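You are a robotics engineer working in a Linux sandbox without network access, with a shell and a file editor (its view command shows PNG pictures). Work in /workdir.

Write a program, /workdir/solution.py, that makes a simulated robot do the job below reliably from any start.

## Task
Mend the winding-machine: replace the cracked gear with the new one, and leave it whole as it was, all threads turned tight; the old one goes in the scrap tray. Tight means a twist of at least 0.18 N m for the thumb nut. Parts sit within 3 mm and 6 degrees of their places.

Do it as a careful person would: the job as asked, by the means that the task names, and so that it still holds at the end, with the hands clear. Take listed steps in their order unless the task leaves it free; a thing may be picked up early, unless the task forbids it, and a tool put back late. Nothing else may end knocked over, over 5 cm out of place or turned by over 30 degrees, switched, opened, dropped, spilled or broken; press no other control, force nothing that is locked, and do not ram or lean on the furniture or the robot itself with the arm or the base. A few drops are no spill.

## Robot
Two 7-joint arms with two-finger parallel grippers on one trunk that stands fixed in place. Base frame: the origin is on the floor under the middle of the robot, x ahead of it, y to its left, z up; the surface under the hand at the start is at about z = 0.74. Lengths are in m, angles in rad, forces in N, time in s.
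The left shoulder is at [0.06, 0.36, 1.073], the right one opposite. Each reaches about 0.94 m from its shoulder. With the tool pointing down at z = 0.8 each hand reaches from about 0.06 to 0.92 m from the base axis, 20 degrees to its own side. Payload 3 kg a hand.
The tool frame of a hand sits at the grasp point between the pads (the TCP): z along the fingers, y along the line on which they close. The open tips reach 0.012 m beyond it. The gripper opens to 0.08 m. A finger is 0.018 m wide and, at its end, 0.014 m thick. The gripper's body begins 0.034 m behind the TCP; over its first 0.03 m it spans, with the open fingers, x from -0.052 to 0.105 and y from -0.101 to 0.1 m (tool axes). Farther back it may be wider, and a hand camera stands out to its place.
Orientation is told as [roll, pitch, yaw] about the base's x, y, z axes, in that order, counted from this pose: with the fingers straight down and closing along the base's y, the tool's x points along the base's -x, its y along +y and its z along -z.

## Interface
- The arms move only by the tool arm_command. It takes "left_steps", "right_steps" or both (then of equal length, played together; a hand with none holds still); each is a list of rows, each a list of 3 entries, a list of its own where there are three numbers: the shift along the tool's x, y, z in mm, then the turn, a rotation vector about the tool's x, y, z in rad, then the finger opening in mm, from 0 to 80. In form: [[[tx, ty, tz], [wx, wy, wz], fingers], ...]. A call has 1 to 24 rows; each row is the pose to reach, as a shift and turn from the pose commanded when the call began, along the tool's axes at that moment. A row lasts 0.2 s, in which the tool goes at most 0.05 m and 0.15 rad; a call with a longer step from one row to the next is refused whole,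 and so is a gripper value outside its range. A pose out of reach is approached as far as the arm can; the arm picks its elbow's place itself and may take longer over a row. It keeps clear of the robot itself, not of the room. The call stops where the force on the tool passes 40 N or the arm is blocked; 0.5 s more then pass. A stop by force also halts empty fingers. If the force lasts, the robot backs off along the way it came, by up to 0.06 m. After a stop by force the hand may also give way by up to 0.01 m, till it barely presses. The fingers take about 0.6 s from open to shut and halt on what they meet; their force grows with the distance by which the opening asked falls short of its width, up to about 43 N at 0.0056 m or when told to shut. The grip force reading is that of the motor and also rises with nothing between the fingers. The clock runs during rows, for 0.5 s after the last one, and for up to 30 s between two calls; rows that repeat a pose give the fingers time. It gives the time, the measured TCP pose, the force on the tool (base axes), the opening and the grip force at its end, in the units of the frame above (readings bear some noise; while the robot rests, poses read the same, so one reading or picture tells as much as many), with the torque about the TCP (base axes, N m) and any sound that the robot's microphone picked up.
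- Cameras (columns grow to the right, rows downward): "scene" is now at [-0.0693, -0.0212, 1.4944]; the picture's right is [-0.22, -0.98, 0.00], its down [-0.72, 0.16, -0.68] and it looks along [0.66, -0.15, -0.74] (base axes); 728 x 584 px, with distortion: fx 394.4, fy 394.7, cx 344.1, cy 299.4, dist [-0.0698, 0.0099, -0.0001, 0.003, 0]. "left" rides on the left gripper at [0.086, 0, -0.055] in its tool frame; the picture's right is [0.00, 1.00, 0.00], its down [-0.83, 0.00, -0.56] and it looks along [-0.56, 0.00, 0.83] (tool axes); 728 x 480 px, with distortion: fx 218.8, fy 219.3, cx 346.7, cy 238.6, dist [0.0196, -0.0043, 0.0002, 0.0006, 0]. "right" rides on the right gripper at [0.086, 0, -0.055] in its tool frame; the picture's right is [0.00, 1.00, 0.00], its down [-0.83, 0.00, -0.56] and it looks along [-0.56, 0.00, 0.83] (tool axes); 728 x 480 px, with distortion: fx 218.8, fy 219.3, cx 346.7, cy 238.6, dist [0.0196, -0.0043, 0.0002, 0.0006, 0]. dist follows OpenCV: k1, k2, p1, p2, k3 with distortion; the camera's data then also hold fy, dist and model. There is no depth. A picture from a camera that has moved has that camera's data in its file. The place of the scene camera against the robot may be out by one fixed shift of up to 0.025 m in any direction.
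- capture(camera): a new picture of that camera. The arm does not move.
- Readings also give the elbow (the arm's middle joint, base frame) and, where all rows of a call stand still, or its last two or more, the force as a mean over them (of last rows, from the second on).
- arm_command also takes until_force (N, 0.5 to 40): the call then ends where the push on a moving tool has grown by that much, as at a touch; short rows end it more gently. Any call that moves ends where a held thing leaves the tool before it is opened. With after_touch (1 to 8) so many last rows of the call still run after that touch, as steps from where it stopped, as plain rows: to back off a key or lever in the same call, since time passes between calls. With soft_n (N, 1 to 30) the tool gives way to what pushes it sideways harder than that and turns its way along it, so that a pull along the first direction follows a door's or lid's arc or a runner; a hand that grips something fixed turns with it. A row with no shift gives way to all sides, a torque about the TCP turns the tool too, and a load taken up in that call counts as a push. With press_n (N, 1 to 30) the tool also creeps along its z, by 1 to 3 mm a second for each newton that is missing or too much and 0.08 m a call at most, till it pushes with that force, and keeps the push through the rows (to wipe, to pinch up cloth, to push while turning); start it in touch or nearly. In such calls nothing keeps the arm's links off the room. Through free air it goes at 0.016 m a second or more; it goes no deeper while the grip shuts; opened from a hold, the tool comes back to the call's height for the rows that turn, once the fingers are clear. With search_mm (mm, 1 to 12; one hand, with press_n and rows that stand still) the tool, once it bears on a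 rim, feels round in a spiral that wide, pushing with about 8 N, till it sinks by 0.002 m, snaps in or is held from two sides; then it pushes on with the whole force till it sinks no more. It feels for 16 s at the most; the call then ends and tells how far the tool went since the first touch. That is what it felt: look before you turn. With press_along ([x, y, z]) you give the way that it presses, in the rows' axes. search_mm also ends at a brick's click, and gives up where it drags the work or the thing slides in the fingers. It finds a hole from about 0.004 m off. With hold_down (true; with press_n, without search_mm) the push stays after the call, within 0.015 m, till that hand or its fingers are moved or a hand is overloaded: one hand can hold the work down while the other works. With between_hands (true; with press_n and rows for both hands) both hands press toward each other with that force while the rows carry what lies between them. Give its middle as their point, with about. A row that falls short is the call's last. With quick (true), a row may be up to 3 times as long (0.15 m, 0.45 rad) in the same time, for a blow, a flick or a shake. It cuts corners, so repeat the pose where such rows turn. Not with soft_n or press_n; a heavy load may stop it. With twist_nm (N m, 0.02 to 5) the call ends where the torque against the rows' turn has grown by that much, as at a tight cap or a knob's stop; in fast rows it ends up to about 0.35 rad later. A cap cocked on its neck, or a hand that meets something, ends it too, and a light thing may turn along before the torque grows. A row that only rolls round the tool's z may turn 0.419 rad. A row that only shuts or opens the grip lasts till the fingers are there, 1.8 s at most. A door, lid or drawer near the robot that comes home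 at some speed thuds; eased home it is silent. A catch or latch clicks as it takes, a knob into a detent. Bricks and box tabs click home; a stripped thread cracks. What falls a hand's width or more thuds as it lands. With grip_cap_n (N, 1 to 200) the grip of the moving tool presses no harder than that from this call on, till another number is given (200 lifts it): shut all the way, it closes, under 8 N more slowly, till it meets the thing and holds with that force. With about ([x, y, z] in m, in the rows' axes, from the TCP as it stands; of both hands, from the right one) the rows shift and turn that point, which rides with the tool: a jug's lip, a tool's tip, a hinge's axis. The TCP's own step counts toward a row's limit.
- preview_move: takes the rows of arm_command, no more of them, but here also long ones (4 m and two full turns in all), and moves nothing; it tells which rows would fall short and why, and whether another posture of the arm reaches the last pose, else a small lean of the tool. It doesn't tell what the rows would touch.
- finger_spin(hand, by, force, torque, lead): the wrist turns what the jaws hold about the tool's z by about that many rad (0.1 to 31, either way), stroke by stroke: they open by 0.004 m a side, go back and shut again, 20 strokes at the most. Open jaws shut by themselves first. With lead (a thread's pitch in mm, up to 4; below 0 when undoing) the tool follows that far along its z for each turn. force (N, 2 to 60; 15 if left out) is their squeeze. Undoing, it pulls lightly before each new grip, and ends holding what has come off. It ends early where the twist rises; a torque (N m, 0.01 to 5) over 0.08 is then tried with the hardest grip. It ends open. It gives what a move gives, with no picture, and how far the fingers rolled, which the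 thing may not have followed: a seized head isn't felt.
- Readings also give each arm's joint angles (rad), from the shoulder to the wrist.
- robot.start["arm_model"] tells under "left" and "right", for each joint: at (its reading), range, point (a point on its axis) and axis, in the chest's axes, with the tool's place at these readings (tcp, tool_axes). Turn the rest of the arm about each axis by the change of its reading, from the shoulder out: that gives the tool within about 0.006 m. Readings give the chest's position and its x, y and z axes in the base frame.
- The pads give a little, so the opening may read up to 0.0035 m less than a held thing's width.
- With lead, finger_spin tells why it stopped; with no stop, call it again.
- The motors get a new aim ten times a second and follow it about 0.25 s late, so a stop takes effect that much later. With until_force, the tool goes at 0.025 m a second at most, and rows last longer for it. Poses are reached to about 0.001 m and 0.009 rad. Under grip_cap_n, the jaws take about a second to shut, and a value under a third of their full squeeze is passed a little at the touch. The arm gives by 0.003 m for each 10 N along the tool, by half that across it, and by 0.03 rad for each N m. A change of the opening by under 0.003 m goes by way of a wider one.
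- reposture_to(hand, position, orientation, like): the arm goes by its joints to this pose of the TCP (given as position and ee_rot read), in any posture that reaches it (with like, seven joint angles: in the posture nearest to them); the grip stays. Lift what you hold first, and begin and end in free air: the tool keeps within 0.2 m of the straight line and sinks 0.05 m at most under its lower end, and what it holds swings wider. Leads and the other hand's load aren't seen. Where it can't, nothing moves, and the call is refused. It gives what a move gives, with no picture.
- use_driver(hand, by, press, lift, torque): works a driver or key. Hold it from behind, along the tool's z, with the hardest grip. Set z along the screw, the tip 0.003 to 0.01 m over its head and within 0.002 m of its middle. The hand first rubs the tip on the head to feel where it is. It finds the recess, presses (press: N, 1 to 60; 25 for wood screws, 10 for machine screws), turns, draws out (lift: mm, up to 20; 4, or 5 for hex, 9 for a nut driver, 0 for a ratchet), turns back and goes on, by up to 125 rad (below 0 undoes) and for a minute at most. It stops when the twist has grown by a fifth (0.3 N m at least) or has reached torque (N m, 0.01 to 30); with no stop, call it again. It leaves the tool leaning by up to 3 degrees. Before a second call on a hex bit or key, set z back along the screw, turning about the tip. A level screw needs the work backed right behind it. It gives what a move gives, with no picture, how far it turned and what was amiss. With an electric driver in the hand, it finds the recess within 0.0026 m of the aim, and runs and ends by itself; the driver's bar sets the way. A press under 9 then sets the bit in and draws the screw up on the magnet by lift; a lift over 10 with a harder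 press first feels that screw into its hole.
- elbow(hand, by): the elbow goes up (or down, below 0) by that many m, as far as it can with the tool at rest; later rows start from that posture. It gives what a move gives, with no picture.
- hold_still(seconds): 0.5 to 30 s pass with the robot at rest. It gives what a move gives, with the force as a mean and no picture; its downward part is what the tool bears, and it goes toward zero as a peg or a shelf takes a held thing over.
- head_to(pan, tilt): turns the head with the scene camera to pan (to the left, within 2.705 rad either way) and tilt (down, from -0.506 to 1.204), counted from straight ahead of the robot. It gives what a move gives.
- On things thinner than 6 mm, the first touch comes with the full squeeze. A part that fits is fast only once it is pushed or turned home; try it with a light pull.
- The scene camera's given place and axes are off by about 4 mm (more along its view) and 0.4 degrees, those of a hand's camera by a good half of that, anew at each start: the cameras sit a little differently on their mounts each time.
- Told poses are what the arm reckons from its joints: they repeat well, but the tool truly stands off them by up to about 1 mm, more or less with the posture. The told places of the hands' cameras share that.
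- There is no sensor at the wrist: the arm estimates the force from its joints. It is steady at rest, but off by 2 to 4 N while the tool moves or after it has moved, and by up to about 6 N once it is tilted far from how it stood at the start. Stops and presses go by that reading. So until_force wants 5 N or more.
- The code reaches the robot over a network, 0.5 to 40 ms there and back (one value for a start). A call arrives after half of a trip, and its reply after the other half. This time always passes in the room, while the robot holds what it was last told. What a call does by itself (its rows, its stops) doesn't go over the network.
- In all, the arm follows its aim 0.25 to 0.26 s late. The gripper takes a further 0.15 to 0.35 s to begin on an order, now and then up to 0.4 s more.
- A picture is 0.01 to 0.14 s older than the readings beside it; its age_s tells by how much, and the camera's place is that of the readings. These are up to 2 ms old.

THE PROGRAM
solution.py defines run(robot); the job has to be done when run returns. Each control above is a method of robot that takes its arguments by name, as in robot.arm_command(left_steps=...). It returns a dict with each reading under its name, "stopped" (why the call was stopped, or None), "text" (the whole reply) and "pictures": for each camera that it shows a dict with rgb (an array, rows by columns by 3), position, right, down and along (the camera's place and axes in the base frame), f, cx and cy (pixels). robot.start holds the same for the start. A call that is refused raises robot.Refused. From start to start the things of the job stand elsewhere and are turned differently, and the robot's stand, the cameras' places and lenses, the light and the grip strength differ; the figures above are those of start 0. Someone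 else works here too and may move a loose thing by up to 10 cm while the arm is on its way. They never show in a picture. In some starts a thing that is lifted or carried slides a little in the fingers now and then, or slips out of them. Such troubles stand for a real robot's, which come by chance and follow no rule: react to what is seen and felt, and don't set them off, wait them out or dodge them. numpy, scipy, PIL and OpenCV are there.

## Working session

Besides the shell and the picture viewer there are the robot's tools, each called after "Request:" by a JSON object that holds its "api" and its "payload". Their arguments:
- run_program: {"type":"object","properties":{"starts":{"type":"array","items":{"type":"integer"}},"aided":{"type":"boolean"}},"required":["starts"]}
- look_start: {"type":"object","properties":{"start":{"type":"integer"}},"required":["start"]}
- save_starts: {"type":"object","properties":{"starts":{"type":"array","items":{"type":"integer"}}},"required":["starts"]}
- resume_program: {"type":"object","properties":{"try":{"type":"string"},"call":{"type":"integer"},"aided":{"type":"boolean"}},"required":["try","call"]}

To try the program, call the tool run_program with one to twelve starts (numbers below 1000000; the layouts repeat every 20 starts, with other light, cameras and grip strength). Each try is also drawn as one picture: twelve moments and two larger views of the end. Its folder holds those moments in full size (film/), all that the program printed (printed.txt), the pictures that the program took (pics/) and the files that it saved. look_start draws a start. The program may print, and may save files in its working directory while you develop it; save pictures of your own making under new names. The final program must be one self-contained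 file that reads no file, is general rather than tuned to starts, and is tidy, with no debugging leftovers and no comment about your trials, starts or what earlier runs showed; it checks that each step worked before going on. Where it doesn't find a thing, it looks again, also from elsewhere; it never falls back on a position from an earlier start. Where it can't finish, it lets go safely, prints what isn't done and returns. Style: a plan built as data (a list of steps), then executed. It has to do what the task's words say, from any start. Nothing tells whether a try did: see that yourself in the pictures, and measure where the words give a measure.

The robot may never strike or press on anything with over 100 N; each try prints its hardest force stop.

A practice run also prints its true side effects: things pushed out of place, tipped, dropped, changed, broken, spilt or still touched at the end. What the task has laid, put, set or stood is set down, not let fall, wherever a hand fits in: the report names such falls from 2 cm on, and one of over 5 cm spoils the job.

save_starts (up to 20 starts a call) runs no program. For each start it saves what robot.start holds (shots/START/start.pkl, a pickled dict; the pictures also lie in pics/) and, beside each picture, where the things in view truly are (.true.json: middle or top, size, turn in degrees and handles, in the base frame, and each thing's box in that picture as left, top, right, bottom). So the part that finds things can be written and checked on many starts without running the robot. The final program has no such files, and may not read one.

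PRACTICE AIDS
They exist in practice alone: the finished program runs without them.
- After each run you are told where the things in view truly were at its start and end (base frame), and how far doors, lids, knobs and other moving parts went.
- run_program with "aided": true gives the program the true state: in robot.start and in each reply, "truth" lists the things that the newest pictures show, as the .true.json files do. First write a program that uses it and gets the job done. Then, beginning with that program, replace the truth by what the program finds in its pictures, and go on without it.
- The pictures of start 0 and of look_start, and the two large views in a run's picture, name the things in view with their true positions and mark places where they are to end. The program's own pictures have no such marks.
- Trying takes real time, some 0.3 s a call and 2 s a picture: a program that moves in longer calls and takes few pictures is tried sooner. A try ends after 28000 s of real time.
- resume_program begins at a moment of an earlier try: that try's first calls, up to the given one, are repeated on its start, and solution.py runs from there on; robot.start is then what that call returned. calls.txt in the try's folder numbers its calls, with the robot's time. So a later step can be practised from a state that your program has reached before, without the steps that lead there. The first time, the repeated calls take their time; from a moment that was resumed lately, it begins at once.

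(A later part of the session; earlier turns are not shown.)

```bash
cd /workdir; cat src/c_vision.py
```

```text
# ---------------------------------------------------------------- seeing

# Typical log(red / green) and log(blue / green) of each hue; grey is split by brightness.
HUES = np.array([(MAT, -0.43, 0.01), (PURPLE, 0.24, 0.24), (GREEN, -0.27, -0.45), (RED, 0.62, 0.05),
                 (ORANGE, 0.28, -0.33), (LIGHT, 0.04, 0.02)], np.float32)
# How far a guess may be out, in shift and in turn.
STANDING = (5 * MM, 5 * MM, 0.15 * MM, 0.001, 0.001, 0.1)
ADRIFT = (5 * MM, 5 * MM, 5 * MM, 0.2, 0.2, 0.2)


def sample(image, pixels, border=cv2.BORDER_CONSTANT):
    """The image's values at a table of pixel positions."""
    table = np.clip(pixels, -99, 9999).astype(np.float32)
    return cv2.remap(image, table, None, cv2.INTER_LINEAR, borderMode=border)


def camera_frame(picture):
    frame = pose(*picture["position"])
    axes = np.array([picture["right"], picture["down"], picture["along"]], float).T
    frame[:3, :3] = Rotation.from_matrix(axes).as_matrix()
    return frame


class View:
    """A picture, the frame of its camera, and a colour label for each pixel."""

    def __init__(self, picture, camera):
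        self.camera = camera
        self.focal = np.array([picture["f"], picture.get("fy", picture["f"])])
        self.middle = np.array([picture["cx"], picture["cy"]]) - 0.5
        self.dist = np.asarray(picture.get("dist", np.zeros(5)), float)
        self.rgb = cv2.GaussianBlur(np.asarray(picture["rgb"], np.float32), (0, 0), 0.7)
        self.visible = np.ones(self.rgb.shape[:2], np.float32)
        self.labels = self.label_colours()
        self.masks = {}

    def label_colours(self):
        logs = np.log(self.rgb + 4)
        chroma = logs[..., [0, 2]] - logs[..., [1]]
        brightness = self.rgb.mean(2)
        mat = (chroma[..., 0] < -0.28) & (abs(chroma[..., 1]) < 0.2)
        level = brightness.mean()
        if mat.sum() > 2000:
            chroma -= (np.median(chroma[mat][::9], 0) - HUES[0, 1:]) * (0.5, 1)
            level = np.median(brightness[mat][::9])
        nearest = np.argmax(chroma @ HUES[:, 1:].T - (HUES[:, 1:] ** 2).sum(1) / 2, 2)
        labels = HUES[:, 0].astype(np.uint8)[nearest]
        labels[(labels == LIGHT) & (brightness < 0.72 * level)] = DARK
        return labels

    def mask(self, colours):
        if colours not in self.masks:
            self.masks[colours] = np.isin(np.arange(DARK + 1), colours).astype(np.float32)[self.labels]
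        return self.masks[colours]

    def within(self, frame):
        """The same picture for points that are given in another frame."""
        view = copy.copy(self)
        view.camera = inverse(frame) @ self.camera
        return view

    def pixels(self, points):
        """Where points appear; those behind the camera or far off its axis land far outside."""
        local = placed(inverse(self.camera), points)
        flat = local[..., :2] / np.maximum(local[..., 2:], 4 * MM)
        x, y = np.clip(flat[..., 0], -2.2, 2.2), np.clip(flat[..., 1], -2.2, 2.2)
        k1, k2, p1, p2, k3 = self.dist
        r2 = np.minimum(x * x + y * y, 4.8)
        radial = 1 + r2 * (k1 + r2 * (k2 + r2 * k3))
        skew = np.stack([2 * p1 * x * y + p2 * (r2 + 2 * x * x), p1 * (r2 + 2 * y * y) + 2 * p2 * x * y], -1)
        return (flat * radial[..., None] + skew) * self.focal + self.middle

    def without(self, shape, frame):
        """The same picture, leaving out of all matching the pixels that this shape covers."""
        view = copy.copy(self)
        view.visible = self.visible.copy()
        for piece in shape:
            corners = np.clip(self.pixels(placed(frame, piece)), -20000, 20000)
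            hull = cv2.convexHull(np.round(corners).astype(np.int32))
            cv2.fillConvexPoly(view.visible, hull, 0)
            cv2.polylines(view.visible, [hull], True, 0, 3)
        return view

    def shows(self, pixels):
        return sample(self.visible, pixels[None])[0] > 0.99

    def outline(self, shape, frame):
        """Points along the visible silhouette of a shape, and their outward normals in the picture."""
        corners = placed(frame, np.concatenate(shape))
        local = placed(inverse(self.camera), corners)
        depth = np.maximum(local[:, 2:], 4 * MM)
        flat = local[:, :2] / depth * self.focal
        rims, samples, first = [], [], 0
        for owner, piece in enumerate(shape):
            a = first + cv2.convexHull(flat[first:first + len(piece)].astype(np.float32), returnPoints=False)[:, 0]
            b = np.roll(a, -1)
            first += len(piece)
            length = norm(flat[b] - flat[a], axis=1) + 1e-9
            outward = (flat[b] - flat[a])[:, ::-1] * (1, -1) / length[:, None]
            rims.append((outward, (outward * flat[a]).sum(1)))
            ends = np.cumsum(length)
            count = int(np.clip(ends[-1] / 2, 4, 500))
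            along = (np.arange(count) + 0.5) * ends[-1] / count
            edge = np.searchsorted(ends, along)
            back = ((ends[edge] - along) / length[edge])[:, None]
            a, b = a[edge], b[edge]
            share = back / depth[a] / (back / depth[a] + (1 - back) / depth[b])
            samples.append((corners[a] * share + corners[b] * (1 - share), flat[a] * back + flat[b] * (1 - back),
                            outward[edge], np.full(count, owner)))
        points, pixels, normals, owners = map(np.concatenate, zip(*samples))
        at = self.pixels(points)
        free = self.shows(at - 2 * normals) & self.shows(at + 2 * normals)
        for owner, (outward, offset) in enumerate(rims):
            free &= (owners == owner) | (((pixels + normals) @ outward.T - offset).max(1) > 0)
        return points[free], normals[free]

    def edges(self, pixels, normals, look, reach):
        """How far along each normal a rim with this look lies, and whether there is one."""
        steps = np.arange(-reach - 2.5, reach + 2.6, 0.5)
        line = pixels[:, None] + steps[:, None] * normals[:, None]
        colour = sample(self.rgb, line, cv2.BORDER_REPLICATE)
        contrast = colour[:, :-8] - colour[:, 8:]
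        contrast /= norm(contrast, axis=2, keepdims=True) + 1e-6
        slope = ((colour[:, 2:-6] - colour[:, 6:-2]) * contrast).sum(2)
        before, peak, after, steps = slope[:, :-2], slope[:, 1:-1], slope[:, 2:], steps[5:-5]
        merit = np.minimum(peak, 40) * (peak >= np.maximum(before, after)) * (peak > 6)
        merit *= 1 - 0.5 * abs(steps) / reach
        if look in (BRIGHTER, DARKER):
            merit *= (contrast[:, 1:-1].sum(2) > 0) == (look == BRIGHTER)
        elif look != UNLIKE:
            inside = sample(self.mask(look), line)
            gate = inside[:, :-10] * (1 - inside[:, 10:])
            merit *= gate * (gate > 0.4)
        best = np.arange(len(line)), np.argmax(merit, 1)
        fine = (after - before)[best] / np.maximum(4 * (2 * peak - before - after)[best], 1e-3)
        return steps[best[1]] + np.clip(fine, -0.25, 0.25), merit[best] > 0

    def misfit(self, mark, frame, reach):
        """Outline points, how far a shift moves each across the outline, their misses, and which were found."""
        points, normals = (self.without(mark.behind, frame) if mark.behind else self).outline(mark.shape, frame)
        if not len(points):
            return points, points, np.zeros(0), np.zeros(0, bool)
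        at = self.pixels(points)
        moved = self.pixels(points[:, None] + np.eye(3) * 1e-5) - at[:, None]
        return (points, (moved * normals[:, None]).sum(2) / 1e-5) + self.edges(at, normals, mark.look, reach)


def coverage(views, colours, points):
    """For each row of points, the share of the visible ones that show one of the colours."""
    hits, seen = 0.0, 1e-3
    for view in views:
        pixels = view.pixels(points)
        hits = hits + sample(view.mask(colours) * view.visible, pixels).sum(1)
        seen = seen + sample(view.visible, pixels).sum(1)
    return hits / np.maximum(seen, points.shape[1] / 3)


def robust_step(slope, miss, found, doubt, strayed, reach):
    """The change of parameters that explains the misses, heedless of stray ones, within the doubt."""
    stiffness, step = 1 / np.square(doubt), np.zeros(len(doubt))
    for scale in (reach, reach / 2, reach / 3, reach / 4, reach / 4):
        weighted = slope.T * (found / (1 + ((miss - slope @ step) / scale) ** 2))
        step = np.linalg.solve(weighted @ slope + np.diag(stiffness), weighted @ miss - stiffness * strayed)
    return step


@dataclass
class Match:
    frame: np.ndarray
    share: float  # of the visible outline that lies on fitting edges


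def match(views, marks, guess, doubt=STANDING, reaches=(8, 5, 3, 2, 2)):
    """Move a thing's outlines from a guessed frame onto the edges in the pictures."""
    frame = guess
    for reach in reaches:
        rows = [[view.misfit(mark, frame, reach) for view in views] for mark in marks]
        points, slope, miss, found = map(np.concatenate, zip(*sum(rows, [])))
        slope = np.hstack([slope, np.cross(points - frame[:3, 3], slope)])
        step = robust_step(slope, miss, found, doubt, np.concatenate(gap(guess, frame)), reach)
        frame = nudged(frame, step[:3], step[3:])
    ends = np.cumsum([sum(len(row[0]) for row in mark) for mark in rows])
    hits = np.split(found & (abs(miss - slope @ step) < 1.1), ends[:-1])
    shares = [mark.mean() for mark in hits if len(mark) >= 8]
    return Match(frame, float(np.mean(shares)) if shares else 0.0)


def best(matches):
    return max(matches, key=lambda found: found.share)


def match_turned(views, kind, guess, doubt=STANDING):
    """Like match, for a thing that may be turned any way about its axis."""
    count = int(np.clip(kind.period / (15 * DEG), 3, 24)) if kind.period else 1
    turns = wrapped(np.arange(count) / count, 1) * kind.period
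    rough = best(match(views, kind.marks, nudged(guess, turn=(0, 0, turn)), doubt, (8, 4, 2)) for turn in turns)
    return match(views, kind.marks, rough.frame, doubt, (4, 2, 2))


def guesses(views, kind, spots, attitudes, count=5):
    """Frames, one of the attitudes on one of the spots, at which a patch of the thing's colours fits it."""
    compass = lathe((1, 0), sides=16) / MM
    scored = []
    for attitude in attitudes:
        points = placed(attitude, kind.points)
        middle = points.mean(0)
        inner = middle + 0.85 * (np.random.default_rng(0).permutation(points)[:48] - middle)
        outer = points[np.argmax(points @ compass.T, 0)] + 9 * MM * compass
        outer = np.concatenate([outer, (outer + np.roll(outer, 1, 0)) / 2])
        near = spots[coverage(views, kind.colours, spots[:, None] + inner[:6]) > 0.3][:, None]
        if len(near):
            score = coverage(views, kind.colours, near + inner) - coverage(views, kind.colours, near + outer)
            scored += [(score[k], nudged(attitude, near[k, 0]), middle + near[k, 0]) for k in np.argsort(-score)[:40]]
    kept = []
    for score, frame, middle in sorted(scored, key=lambda entry: -entry[0]):
        if score > 0.25 and len(kept) < count and all(norm(middle - other) > 15 * MM for _, other in kept):
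            kept.append((frame, middle))
    return [frame for frame, _ in kept]


def hexagon_yaw(view, frame, yaws):
    """Of these yaws, the one at which the edges of a wheel's hexagon show best."""
    bore = match([view], [HUB_BORE], frame, reaches=(4, 3, 2))
    place = (bore.frame if bore.share > 0.7 else frame)[:3, 3]
    along = np.linspace(0.15, 0.85, 9)[:, None]
    scores = []
    for yaw in yaws:
        top = placed(pose(*place, yaw), HEX_TOP)
        front = top[np.argsort(norm(top - view.camera[:3, 3], axis=1))[:3]]
        starts = view.pixels(np.concatenate([top, front]))[:, None]
        runs = view.pixels(np.concatenate([np.roll(top, 1, 0), front - (0, 0, 10 * MM)]))[:, None] - starts
        across = runs[..., ::-1] * (1, -1) / norm(runs, axis=2, keepdims=True)
        sides = [sample(view.rgb, starts + runs * along + side * across) for side in (-0.8, 0.8)]
        scores.append(np.sqrt(norm((sides[0] - sides[1]).mean(1), axis=1) + 1).sum())
    return yaws[int(np.argmax(scores))]
```

```bash
cd /workdir; cat src/d_hand.py
```

```text
# ---------------------------------------------------------------- a hand

REACH = 0.78  # level distance from the shoulder, with the fingers pointing down
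TO_TOOL_AXES = np.array([-1, 1, -1])


def finger_pair(opening, corners):
    """One piece on each finger, from corners (half width, outward from the pad's face, height) in mm."""
    return [np.array([(i * x, side * (opening / MM / 2 + y), z) for x, y, z in corners for i in (-1, 1)]) * MM
            for side in (-1, 1)]


OPEN_PADS = Mark(finger_pair(80 * MM, [(6.7, -0.3, -11.1), (6.7, 10.5, -11.15), (8.75, 0.1, -7),
                                       (9.2, 0.1, 5.2), (9.5, 8.95, 5.25)]), (DARK,))


def hand_in_picture(opening):
    return (finger_pair(opening, [(9, 0, -11.5), (9, 14.5, -11.5), (10, 0, 6), (10, 16, 6)])
            + finger_pair(opening, [(10, 6, 5), (10, 17, 4), (15, 20, 36), (15, 48, 36), (12, 36, 18)])
            + [block((-17, 60), (-110, 110), (34, 70))])


def hand_boxes(opening):
    """Boxes that together hold the gripper."""
    steps = [(9, 0, 14, -12), (11, 0, 30, 4), (15, 0, 48, 16)]
    fingers = [finger_pair(opening, [(x, inner, z), (x, outer, z)]) for x, inner, outer, z in steps]
    return sum(fingers, [block((-105, 52), (-101, 101), (34, 34))])


def calibrated(shots, mount, winder=None):
    """The camera's true frame on the hand, and the winder's, from (view, hand frame) with the fingers wide open."""
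    error, plate = np.eye(4), np.eye(4) if winder is None else winder
    doubt = (4 * MM,) * 3 + (0.005,) * 3 + (20 * MM,) * 3 + (0.0005, 0.0005, 0.3)
    for reach in (16, 12, 8, 5, 3, 2, 2):
        rows = []
        for view, at in shots:
            view.camera = at @ error @ mount
            sights = [(OPEN_PADS, at, 0)] + ([] if winder is None else [(WINDER.marks[0], plate, 1)])
            for mark, frame, is_plate in sights:
                points, slope, miss, found = view.misfit(mark, frame, reach)
                local = slope @ at[:3, :3]
                by_camera = -np.hstack([local, np.cross(placed(inverse(at), points), local)])
                by_plate = is_plate * np.hstack([slope, np.cross(points - plate[:3, 3], slope)])
                rows.append((np.hstack([by_camera, by_plate]), miss, found))
        strayed = np.concatenate(gap(np.eye(4), error) + gap(levelled(plate), plate))
        step = robust_step(*map(np.concatenate, zip(*rows)), doubt, strayed, reach)
        error, plate = nudged(error, step[:3], step[3:6]), nudged(plate, step[6:9], step[9:])
    for view, at in shots:
        view.camera = at @ error @ mount
    return error @ mount, levelled(plate)


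class Hand:
    """Moves one arm, takes its pictures and keeps track of what it holds."""

    def __init__(self, robot, side):
        self.robot, self.side = robot, side
        model = robot.start["arm_model"][side]
        self.shoulder = pose(*model["point"][0])
        self.wrist_sense = -np.sign(np.dot(model["axis"][-1], model["tool_axes"][2]))
        self.wrist_range = np.array(model["range"][-1])
        self.opening = 80 * MM
        self.load = None   # the part that it carries
        self.hold = None   # that part's frame in the hand
        self.note(robot.start)
        self.told_mount = self.mount = inverse(self.at) @ camera_frame(robot.start["pictures"][side])

    def note(self, reply):
        roll, pitch, yaw = reply[f"{self.side}_ee_rot"]
        self.at = pose(*reply[f"{self.side}_position"], yaw, pitch, roll)
        self.width = reply[f"{self.side}_gripper_width"]
        self.yaw_room = np.sort((self.wrist_range - reply[f"{self.side}_joint angles"][-1]) * self.wrist_sense)
        self.heard = str(reply.get("heard", ""))

    def reaches(self, frame):
        return apart(self.shoulder, frame) < REACH

    def send(self, rows, **options):
        """Play rows of (shift, turn) in the hand's axes; returns why the arm stopped, if it did."""
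        steps = [[(TO_TOOL_AXES * shift / MM).tolist(), (TO_TOOL_AXES * turn).tolist(), round(self.opening / MM, 1)]
                 for shift, turn in rows]
        reply = self.robot.arm_command(**{f"{self.side}_steps": steps}, **options)
        self.note(reply)
        if self.load:
            self.load.frame = self.at @ self.hold
            if self.width < 4 * MM or "left the tool" in (reply["stopped"] or ""):
                lost, self.load = self.load, None
                raise Setback(f"the {lost.name} slipped out of the fingers")
        return reply["stopped"]

    def path(self, target, pace=40 * MM, turn_pace=0.13):
        """Frames, a row apart, from here to the target, turning the way that the wrist allows."""
        middle = self.yaw_room.mean()
        yaw = middle + wrapped(yaw_of(target) - yaw_of(self.at) - middle)
        shift, lean = gap(self.at, nudged(target, turn=(0, 0, -yaw)))
        count = int(max(norm(shift) / pace, (abs(yaw) + norm(lean)) / turn_pace)) + 1
        return [nudged(nudged(self.at, shift * share, lean * share), turn=(0, 0, yaw * share))
                for share in np.arange(1, count + 1) / count]

    def follow(self, frames, **options):
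        for first in range(0, len(frames), 22):
            stopped = self.send([gap(np.eye(4), inverse(self.at) @ frame) for frame in frames[first:first + 22]],
                                **options)
            if stopped:
                return stopped
        return None

    def go(self, target, pace=40 * MM):
        """Move through free air."""
        stopped = self.follow(self.path(target, pace))
        if stopped:
            raise Setback(stopped)

    def align(self, target):
        """Move through free air, and take out what is left of the error."""
        for _ in range(3):
            shift, turn = gap(self.at, target)
            if norm(shift[:2]) < 0.3 * MM and abs(shift[2]) < 1 * MM and norm(turn) < 0.005:
                break
            self.go(target)
        if norm(gap(self.at, target)[0]) > 3 * MM:
            raise Setback(f"the {self.side} hand does not reach")

    def feel(self, target, force, pace=3 * MM):
        """Move gently; tells whether something stopped the hand with that force."""
        return bool(self.follow(self.path(target, pace), until_force=force))

    def feel_for_hole(self, force):
        self.follow([self.at] * 4, press_n=force, search_mm=4)

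    def set_fingers(self, opening):
        self.opening = opening
        self.send([(np.zeros(3), np.zeros(3))])

    def let_go(self, opening):
        self.load = None
        self.set_fingers(opening)

    def twist(self, yaw, lead=0.0, pace=0.41, **options):
        """Turn about the fingers' axis, rising by the lead for each turn; returns why it stopped, if it did."""
        angles = np.linspace(0, yaw, int(abs(yaw) / pace) + 2)[1:]
        return self.send([(np.array([0, 0, lead * a / TURN]), np.array([0, 0, a])) for a in angles], **options)

    def shot(self):
        """A picture as it comes, and the hand's frame for it."""
        picture = self.robot.capture(camera=self.side)["pictures"][self.side]
        self.at[:3, :3] = (camera_frame(picture) @ inverse(self.told_mount))[:3, :3]
        return View(picture, self.at @ self.mount), self.at.copy()

    def look(self):
        view, at = self.shot()
        return view.without(hand_in_picture(self.width), at)
```

```bash
cd /workdir; cat dev/base.py dev/e8.py; cat dev/v2.py
```

```text
import numpy as np, cv2, pickle
from scipy.spatial.transform import Rotation as Rot
R0=np.diag([-1.,1.,-1.])
def rot(yaw=0,pitch=0,roll=0): return Rot.from_euler('xyz',[roll,pitch,yaw]).as_matrix()@R0
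class Arm:
    def __init__(s,robot,side):
        s.r=robot; s.side=side; s.take(robot.start); s.cp=s.p.copy(); s.cR=s.R.copy(); s.g=80 if s.w>0.078 else (0 if s.gf>5 else s.w*1000)
    def take(s,o):
        s.o=o; h=s.side
        s.p=np.array(o[h+'_position']); e=o[h+'_ee_rot']; s.e=e; s.R=rot(e[2],e[1],e[0]); s.w=o[h+'_gripper_width']; s.f=np.array(o[h+'_ft_force']); s.gf=o[h+'_grip_force']; s.t=o[h+'_wrist_torque']
    def show(s,tag=''):
        extra=[l[:90] if l.startswith('stopped') else l for l in s.o['text'].split('\n') if not l.startswith(('zzz','left','right','chest','head','time_s'))]
        print(tag,'t',s.o['time_s'],'p',s.p,'e',s.e,'f',s.f,'tq',s.t,'w',s.w,'gf',s.gf,extra)
    def sync(s): s.cp=s.p.copy(); s.cR=s.R.copy()
    def go(s,p=None,R=None,g=None,v=0.045,w=0.14,hold=0,**kw):
        p=s.cp if p is None else np.array(p,float); R=s.cR if R is None else R
        if g is not None: s.g=g
        while True:
            d=s.cR.T@(p-s.cp); rv=Rot.from_matrix(s.cR.T@R).as_rotvec()
            n=max(1,int(np.ceil(max(np.linalg.norm(d)/v,np.linalg.norm(rv)/w))))
            m=min(n,24-hold)
            rows=[[list(d*1000*(i+1)/n),list(rv*(i+1)/n),s.g] for i in range(m)]
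            rows+= [rows[-1]]*hold
            o=s.r.arm_command(**{s.side+'_steps':rows},**kw); s.take(o)
            s.cp=s.cp+s.cR@d*m/n; s.cR=s.cR@Rot.from_rotvec(rv*m/n).as_matrix()
            if o['stopped'] or 'press_n' in kw: s.sync(); return o
            if m==n: return o
    def snap(s,name,cam=None):
        cam=cam or s.side
        o=s.r.capture(camera=cam); pic=o['pictures'][cam]
        pic['tcp']=s.p; pic['R']=s.R; pic['w']=s.w; pic['truth']=o.get('truth')
        pickle.dump(pic,open(name+'.pkl','wb')); cv2.imwrite(name+'.png',pic['rgb'][:,:,::-1]); return o
def truth(o,name):
    t=o['truth']
    if isinstance(t,dict): t=t['things']
    return [x for x in t if x['name']==name and 'centre' in x]
def tshow(o,*names):
    for n in names:
        for t in truth(o,n): print('   T',n,t['centre'],t['size'],t['yaw'],t['tilt'],t['foot_top_z'])
import builtins
_log=open('log.txt','w')
def print(*a):
    builtins.print(*a,file=_log,flush=True)
np.set_printoptions(precision=4,suppress=True,linewidth=200)
import time
def rollrows(a0,a1,g,dz=0):
    n=int(np.ceil(abs(a1-a0)/0.41))
    return [[[0,0,dz*(i+1)/n],[0,0,a0+(a1-a0)*(i+1)/n],g] for i in range(n)]
def roll(a,ang,g,pre=None,post=None,dz=0,**kw):
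    rows=([[[0,0,0],[0,0,0],pre]] if pre is not None else [])+rollrows(0,ang,g,dz)
    if post is not None: rows.append(rows[-1][:2]+[post])
    o=a.r.arm_command(**{a.side+'_steps':rows},**kw); a.take(o); a.g=rows[-1][2]
    a.cp=a.cp+a.cR@np.array([0,0,dz/1000]); a.cR=a.cR@Rot.from_rotvec([0,0,ang]).as_matrix()
    if o['stopped']: a.sync()
    return o
def tl(o,*names):
    print('   T',[(n[-6:],t['centre'],t['yaw'],t['tilt'],t['foot_top_z'][0]) for n in names for t in truth(o,n)])
def grip(a,g,**kw):
    o=a.r.arm_command(**{a.side+'_steps':[[[0,0,0],[0,0,0],g]]},**kw); a.take(o); a.g=g; return o
def xy(p,z): return np.array([p[0],p[1],z])
def q7(a): return a.o[a.side+'_joint angles'][6]
def unspin(a,turns):
    left=turns*2*np.pi
    while left>0.01:
        roll(a,1.93-q7(a),35,pre=35 if a.g==0 else None)
        ang=min(left,q7(a)+3.5)
        roll(a,-ang,0,pre=0,dz=-ang/2/np.pi); left-=ang
        a.show('stroke %.2f'%ang); print('   ',a.o['right_joint angles']); tl(a.o,'thumb nut','winder base')
def yaw_to(a,yaw):
    cur=np.arctan2(-a.cR[1,0],-a.cR[0,0]); d=(cur-yaw+np.pi)%(2*np.pi)-np.pi
    if q7(a)+d>2.3: d-=2*np.pi
    if q7(a)+d<-3.8: d+=2*np.pi
    if abs(d)>0.01: roll(a,d,a.g)
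def setdown(a,K,z,g,name):
    a.go(xy(K,a.cp[2])); a.go(xy(K,z+0.006)); a.go(xy(K,z-0.004),v=0.002,until_force=6); a.show('set '+name); grip(a,g); a.go(xy(K,max(0.835,z+0.06))); tl(a.o,name)
def brief(a,tag):
    extra=[l[:60] if l.startswith('stopped in') else l for l in a.o['text'].split('\n') if not l.startswith(('left','right','chest','head','time_s'))]
    print(tag,'t',a.o['time_s'],a.p,'yaw',a.e[2],'f',a.f,'tz',a.t[2],'w',a.w,extra)
def probe(a,T,z0,zh,offs,name,yaws=()):
    R=a.cR.copy()
    for off,dy in [(o,0) for o in offs]+[((0,0),y) for y in yaws]:
        Q=xy(T,0)+[off[0]/1000,off[1]/1000,0]; Rq=Rot.from_rotvec([0,0,np.radians(dy)]).as_matrix()@R
        a.go(xy(Q,z0),Rq); a.go(xy(Q,zh-0.003),Rq,v=0.002,until_force=8); brief(a,f'{name} off {off} {dy} above home {1000*(a.p[2]-zh):.1f}'); tl(a.o,name,'winder base')
        a.go(xy(a.cp,z0),v=0.01)
    a.go(xy(T,z0),R)
def search(a,T,z0,zh,off,name,press=10):
    R=a.cR.copy()
    Q=xy(T,0)+[off[0]/1000,off[1]/1000,0]; a.go(xy(Q,z0),R)
    a.go(hold=3,press_n=press,search_mm=4); brief(a,f'{name} search {off} above home {1000*(a.p[2]-zh):.1f}'); tl(a.o,name,'winder base')
def pick(a,K,z,yaw,g,name,up=0.85):
    a.go(xy(K,max(a.cp[2],0.85)),rot(yaw),g=g); a.go(xy(K,z+0.04)); a.snap(name+'_pre'); a.go(xy(K,z)); grip(a,0); brief(a,name+' grip'); a.go(xy(K,up),v=0.02)
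import json
_tr=open('trace.jsonl','w')
_take=Arm.take
def _t(s,o):
    _take(s,o); _tr.write(json.dumps({k:v for k,v in o.items() if k not in('pictures','arm_model','text')},default=str)+'\n'); _tr.flush()
Arm.take=_t
def run(robot):
    t0=time.time(); print('t0',t0)
    a=Arm(robot,'right'); l=Arm(robot,'left')
    def base(o=None):
        t=truth(o or a.o,'winder base')
        if t: B[:2]=t[0]['centre'][:2]
        return B
    B=np.zeros(3); base(robot.start)
    TR=np.array(truth(robot.start,'scrap tray')[0]['centre'])
    l.go([0.40,0.42,1.05])
    a.go(B+[0.02,0,0.93],rot()); a.snap('cal0')
    roll(a,1.57,80); a.snap('cal1'); roll(a,-3.14,80); a.snap('cal2'); roll(a,-1.57,80); a.snap('cal3'); roll(a,3.14,80)
    P=base()+[0,-0.043,0]
    a.go(P+[0,0,0.90],rot(),g=50); a.snap('cone_over'); a.go(P+[0,0,0.85]); grip(a,0); a.show('cone grip'); a.snap('cone_grip')
    a.go(P+[0,0,0.875],v=0.01); setdown(a,B+[-0.14,0.22,0],0.808,50,'winding cone') if a.go(B+[-0.1,-0.043,0.875]) else 0
    a.snap('cone_park')
    A=base()+[0,0.03,0]
    a.go(A+[0,0,0.868],rot(-0.52),g=34); a.go(A+[0,0,0.845]); a.snap('cap_over'); a.go(A+[0,0,0.8195]); grip(a,0); a.show('cap grip'); tl(a.o,'axle cap','winder base')
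    a.go(A+[0,0,0.822],v=0.001);a.show('cap pull'); tl(a.o,'axle cap','winder base')
    a.go(A+[0,0,0.855],v=0.01); a.show('cap up'); a.snap('cap_up'); a.go(B+[-0.11,0.08,0.855],rot())
    setdown(a,B+[-0.11,0.08,0],0.7655,36,'axle cap'); a.snap('cap_park')
    A=base()+[0,0.03,0]
    a.go(xy(a.cp,0.855));a.go(A+[0,0,0.855],rot(-0.52),g=44); a.snap('crank_over'); a.go(A+[0,0,0.806]); grip(a,0); a.show('crank grip'); a.snap('crank_grip')
    a.go(A+[0,0,0.84],v=0.01); setdown(a,B+[-0.10,-0.11,0],0.765,44,'crank'); a.snap('crank_park')
    for k,v in enumerate([-0.1,0.1]):
        N=base()+[0,v,0]
        a.go(N+[0,0,0.835],rot(),g=35); a.snap(f'nut{k}_over'); a.go(N+[0,0,0.806])
        unspin(a,6.75)
        a.go(xy(a.cp,0.835),v=0.005); a.show('nut up'); yaw_to(a,0); a.snap(f'nut{k}_up')
        setdown(a,B+[-0.105,[-0.04,0.02][k],0],0.766,36,'thumb nut'); a.snap(f'nut{k}_park')
    base(); a.go(B+[0,0,0.835]); a.snap('bridge_front'); yaw_to(a,np.pi/2); a.go(B+[0,0,0.83],rot(np.pi/2),g=50); a.snap('bridge_over')
    a.go(B+[0,0,0.7965]); grip(a,0); a.show('bridge grip'); a.snap('bridge_grip')
    a.go(B+[0,0,0.81],v=0.003);a.show('bridge lift'); tl(a.o,'gear bridge','winder base','pinion','cracked gear')
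    a.go(B+[0,0,0.835],v=0.01); a.show('bridge up'); tl(a.o,'gear bridge','winder base','pinion','cracked gear'); a.snap('bridge_up')
    setdown(a,B+[-0.175,0,0],0.7645,50,'gear bridge'); a.snap('bridge_park')
    a.go(B+[0,0,0.85]); yaw_to(a,0); a.go(B+[0.03,0.0,0.84],rot(),g=80); a.snap('open_front'); base()
    a.go(B+[-0.05,-0.3,0.92]); a.snap('gear_far')
    l.take(a.o)
    if B[1]<-0.17: l=a
    A=B+[0,0.03,0]
    l.go(A+[0,0,0.95],rot(-0.52)); l.go(A+[0,0,0.85]); l.snap('old_over80'); l.go(A+[0,0,0.835],g=34); l.snap('old_over')
    l.go(A+[0,0,0.798],rot(0)); grip(l,0); l.show('old grip'); l.snap('old_grip')
    l.go(A+[0,0,0.85],v=0.008); l.show('old up'); tl(l.o,'winder base','pinion','cracked gear'); l.snap('old_up')
    setdown(l,TR,0.784,40,'cracked gear'); l.snap('old_park'); l.go([0.40,0.42,1.05] if l is not a else B+[0,0,0.9])
    a.take(l.o); a.go(B+[0.03,0.0,0.84]); a.snap('bare_front'); a.go(B+[0.07,0.03,0.835]); a.snap('bare_top'); a.snap('scene_bare','scene')
    a.go(B+[-0.05,-0.3,0.92]); o=a.snap('gear_far2')
    G=np.array(truth(o,'gear')[0]['centre']); a.go(xy(G+[0.05,0,0],0.815)); o=a.snap('gear_top'); tl(o,'gear')
    G=np.array(truth(o,'gear')[0]['centre']); gy=np.radians((truth(o,'gear')[0]['yaw']+90+30)%60-30)
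    pick(a,G,0.7875,gy,34,'gear',up=0.86); a.go(xy(A,0.86),rot(0)); a.snap('gear_hover'); tl(a.o,'gear')
    search(a,A,0.851,0.8055,(0,0),'gear'); tl(a.o,'pinion'); grip(a,34); a.go(xy(A,0.85),rot(0)); a.snap('gear_done')
    pick(a,B+[-0.175,0,0],0.7645,np.pi/2,50,'bridge'); a.go(xy(B,0.85)); a.go(xy(B,0.832)); a.snap('bridge_hover')
    search(a,B,0.82,0.7965,(0,0),'gear bridge'); grip(a,50); a.go(xy(B,0.85)); a.snap('bridge_done'); yaw_to(a,0); a.go(xy(B+[0.06,0,0],0.835)); a.snap('hubs_top')
    print('took',time.time()-t0)
import pickle,glob,os,time,sys
for f in sorted(glob.glob('src/*.py')): exec(compile(open(f).read(),f,'exec'))
np.set_printoptions(precision=2,suppress=True,linewidth=220)
RUNS=sorted(glob.glob('runs/00[69]_*'))
def load(run,f): return pickle.load(open(f'{run}/{f}.pkl','rb'))
def tr(p,name): return [t for t in p['truth'] if t['name']==name and 'centre' in t]
M0=pose(.0856,0,-.0554,np.pi/2,0,-0.5974); PD=pose(pitch=np.pi)
CAL={k:nudged(np.eye(4),v[:3]*MM,v[3:6]*MM) for k,v in pickle.load(open('dev/cal_told.pkl','rb')).items()}
def V(run,f,cal=True):
    p=load(run,f); T=camera_frame(p)@inverse(M0); T[:3,3]=p['tcp']; v=View(p,T@(CAL[run] if cal else np.eye(4))@M0); v.hand=T@PD; v.p=p
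    w=p['w']*500
    for s in(-1,1):
        v=v.without([np.array([(x,s*(w+y),z) for x in(-10,10) for y,z in[(0,13),(15,13),(0,-11),(18,-11)]])*MM,np.array([(k*x,s*(w+y),z) for k in(-1,1) for x,y,z in[(10,6,-9),(10,17,-6),(15,20,-36),(15,48,-36),(12,36,-18)]])*MM],T)
    v.visible[412:]=0; return v
def draw(view,items,size=(470,380),pad=14,label=''):
    pts=[view.pixels(view.outline(s,F)[0]) for s,F in items]
    al=np.concatenate(pts+[np.zeros((0,2))])
    if not len(al): al=np.array([[0,0],[727,479.]])
    x0,y0=np.maximum(al.min(0).astype(int)-pad,0); x1,y1=al.max(0).astype(int)+pad
    im=view.rgb[y0:y1,x0:x1,::-1].astype(np.uint8)
    sc=min(size[0]/im.shape[1],size[1]/im.shape[0])
    im=cv2.resize(im,None,fx=sc,fy=sc,interpolation=cv2.INTER_CUBIC)
    for q,c in zip(pts,[(0,255,255),(255,0,255),(0,0,255),(255,255,0)]*9):
        for u in q: cv2.circle(im,tuple(np.round(((u-[x0,y0]+0.5)*sc-0.5)*8).astype(int)),6,c,-1,cv2.LINE_AA,3)
    im=im[::-1,::-1].copy()
    cv2.putText(im,label,(2,11),0,0.4,(0,0,0),3);cv2.putText(im,label,(2,11),0,0.4,(255,255,255),1)
    return im
def sheet(ims,cols,out='v/c.png'):
    H=max(i.shape[0] for i in ims);W=max(i.shape[1] for i in ims)
    ims=[np.pad(i,((0,H-i.shape[0]),(0,W-i.shape[1]),(0,0))) for i in ims]
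    while len(ims)%cols: ims.append(np.zeros_like(ims[0]))
    cv2.imwrite(out,np.vstack([np.hstack(ims[i:i+cols]) for i in range(0,len(ims),cols)]))
def TT(v,name,z=None,yaw=90):
    t=min(tr(v.p,name),key=lambda t:norm(np.array(t['centre'])-v.p['tcp'])); return pose(*t['centre'][:2],t['foot_top_z'][0] if z is None else z,(t['yaw']+yaw)*DEG)
def refit(groups,marksf,s0,sprior=1.0,reaches=(4,3,2,2,2),eps=0.05):
    """groups: [views, guess, doubt]; numeric shape slopes by nearest outline point"""
    s=np.array(s0,float); s0=s.copy(); F=[g[1] for g in groups]
    for reach in reaches:
        H=np.diag(np.ones(len(s))/np.square(sprior)); gv=-H@(s-s0); keep=[]; allr=[]; tot=0
        M=marksf(s); Ms=[marksf(s+e*eps) for e in np.eye(len(s))]
        for g,f in zip(groups,F):
            Jp=[];Js=[];r=[]
            for v0 in g[0]:
                for k,(sh,look,*fr) in enumerate(M):
                    v=v0.without(fr[0],f) if fr else v0
                    P,sl,miss,ok=v.misfit(sh,look,f,reach); tot+=len(P); P,sl,miss=P[ok],sl[ok],miss[ok]
                    if not len(P): continue
                    sup=lambda sh: np.array([(sl@placed(f,pc).T).max(1) for pc in sh])
                    base=sup(sh); own=np.argmin(abs(base-(sl*P).sum(1)),0),np.arange(len(P))
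                    Js.append(np.array([(sup(m[k][0])-base)[own]/eps for m in Ms]).T); Jp.append(np.hstack([sl,np.cross(P-f[:3,3],sl)])); r.append(miss)
            if not r: keep.append(None); continue
            Jp,Js,r=map(np.concatenate,(Jp,Js,r)); allr.append(r); w=1/(1+(r/(reach/3))**2); d=np.square(g[2])
            A=Jp.T*w@Jp+np.diag(1/d); B=Jp.T*w@Js; b=Jp.T*w@r-np.concatenate(gap(g[1],f))/d
            Ai=inverse(A); H+=Js.T*w@Js-B.T@Ai@B; gv+=Js.T*w@r-B.T@Ai@b; keep.append((Ai,B,b))
        ds=np.linalg.solve(H,gv); s=s+ds
        for i,k in enumerate(keep):
            if k: d=k[0]@(k[2]-k[1]@ds); F[i]=nudged(F[i],d[:3],d[3:])
    r=np.concatenate(allr); print('s',s,'mad %.3f'%np.median(abs(r)),'share %.2f'%((abs(r)<1.1).sum()/tot))
    return s,F
def show(ims,groups,F,marks,idx):
    for i,j in idx: ims.append(draw(groups[i][0][j],[(m[0],F[i]) for m in marks]))
def offs(groups,F,sl): 
    d=np.array([np.concatenate(gap(g[1],f)) for g,f in zip(groups[sl],F[sl])])*1000; print('   ',d.mean(0),d.std(0))
```

```bash
cd /workdir; ls runs runs/009_start2 | head -100; cat dev/mont.py; python dev/mont.py v/m.png 3 0.75 1 - runs/009_start2/{cal0,cone_over,crank_over,nut0_over,bridge_front,open_front,gear_top,gear_hover,bridge_hover}.png
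```

```text
runs:
002_start0
003_start0
004_start0
005_start0
006_start1
006_start13
006_start3
007_start1
008_start1
009_start10
009_start16
009_start19
009_start2
009_start4
009_start5
009_start7
009_start8

runs/009_start2:
bare_front.pkl
bare_front.png
bare_top.pkl
bare_top.png
bridge_done.pkl
bridge_done.png
bridge_front.pkl
bridge_front.png
bridge_grip.pkl
bridge_grip.png
bridge_hover.pkl
bridge_hover.png
bridge_over.pkl
bridge_over.png
bridge_park.pkl
bridge_park.png
bridge_pre.pkl
bridge_pre.png
bridge_up.pkl
bridge_up.png
cal0.pkl
cal0.png
cal1.pkl
cal1.png
cal2.pkl
cal2.png
cal3.pkl
cal3.png
calls.txt
cap_over.pkl
cap_over.png
cap_park.pkl
cap_park.png
cap_up.pkl
cap_up.png
cone_grip.pkl
cone_grip.png
cone_over.pkl
cone_over.png
cone_park.pkl
cone_park.png
crank_grip.pkl
crank_grip.png
crank_over.pkl
crank_over.png
crank_park.pkl
crank_park.png
film
film.png
gear_done.pkl
gear_done.png
gear_far.pkl
gear_far.png
gear_far2.pkl
gear_far2.png
gear_hover.pkl
gear_hover.png
gear_pre.pkl
gear_pre.png
gear_top.pkl
gear_top.png
hubs_top.pkl
hubs_top.png
log.txt
nut0_over.pkl
nut0_over.png
nut0_park.pkl
nut0_park.png
nut0_up.pkl
nut0_up.png
nut1_over.pkl
nut1_over.png
nut1_park.pkl
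nut1_park.png
nut1_up.pkl
nut1_up.png
old_grip.pkl
old_grip.png
old_over.pkl
old_over.png
import sys,cv2,numpy as np
# mont.py out cols scale rot180 crop(x0,y0,x1,y1 or -) files...
out,cols,sc,r180,crop=sys.argv[1],int(sys.argv[2]),float(sys.argv[3]),int(sys.argv[4]),sys.argv[5]
ims=[]
for f in sys.argv[6:]:
    im=cv2.imread(f)
    if crop!='-':
        x0,y0,x1,y1=map(int,crop.split(',')); im=im[y0:y1,x0:x1]
    if r180: im=im[::-1,::-1]
    im=cv2.resize(im,None,fx=sc,fy=sc,interpolation=cv2.INTER_CUBIC if sc>1 else cv2.INTER_AREA)
    lab=f.replace('runs/','').replace('.png','')[-34:]
    cv2.putText(im,lab,(3,12),0,0.42,(0,0,0),3);cv2.putText(im,lab,(3,12),0,0.42,(0,255,255),1)
    ims.append(im)
H=max(i.shape[0] for i in ims);W=max(i.shape[1] for i in ims)
ims=[np.pad(i,((0,H-i.shape[0]),(0,W-i.shape[1]),(0,0))) for i in ims]
while len(ims)%cols: ims.append(np.zeros_like(ims[0]))
cv2.imwrite(out,np.vstack([np.hstack(ims[i:i+cols]) for i in range(0,len(ims),cols)]))
```

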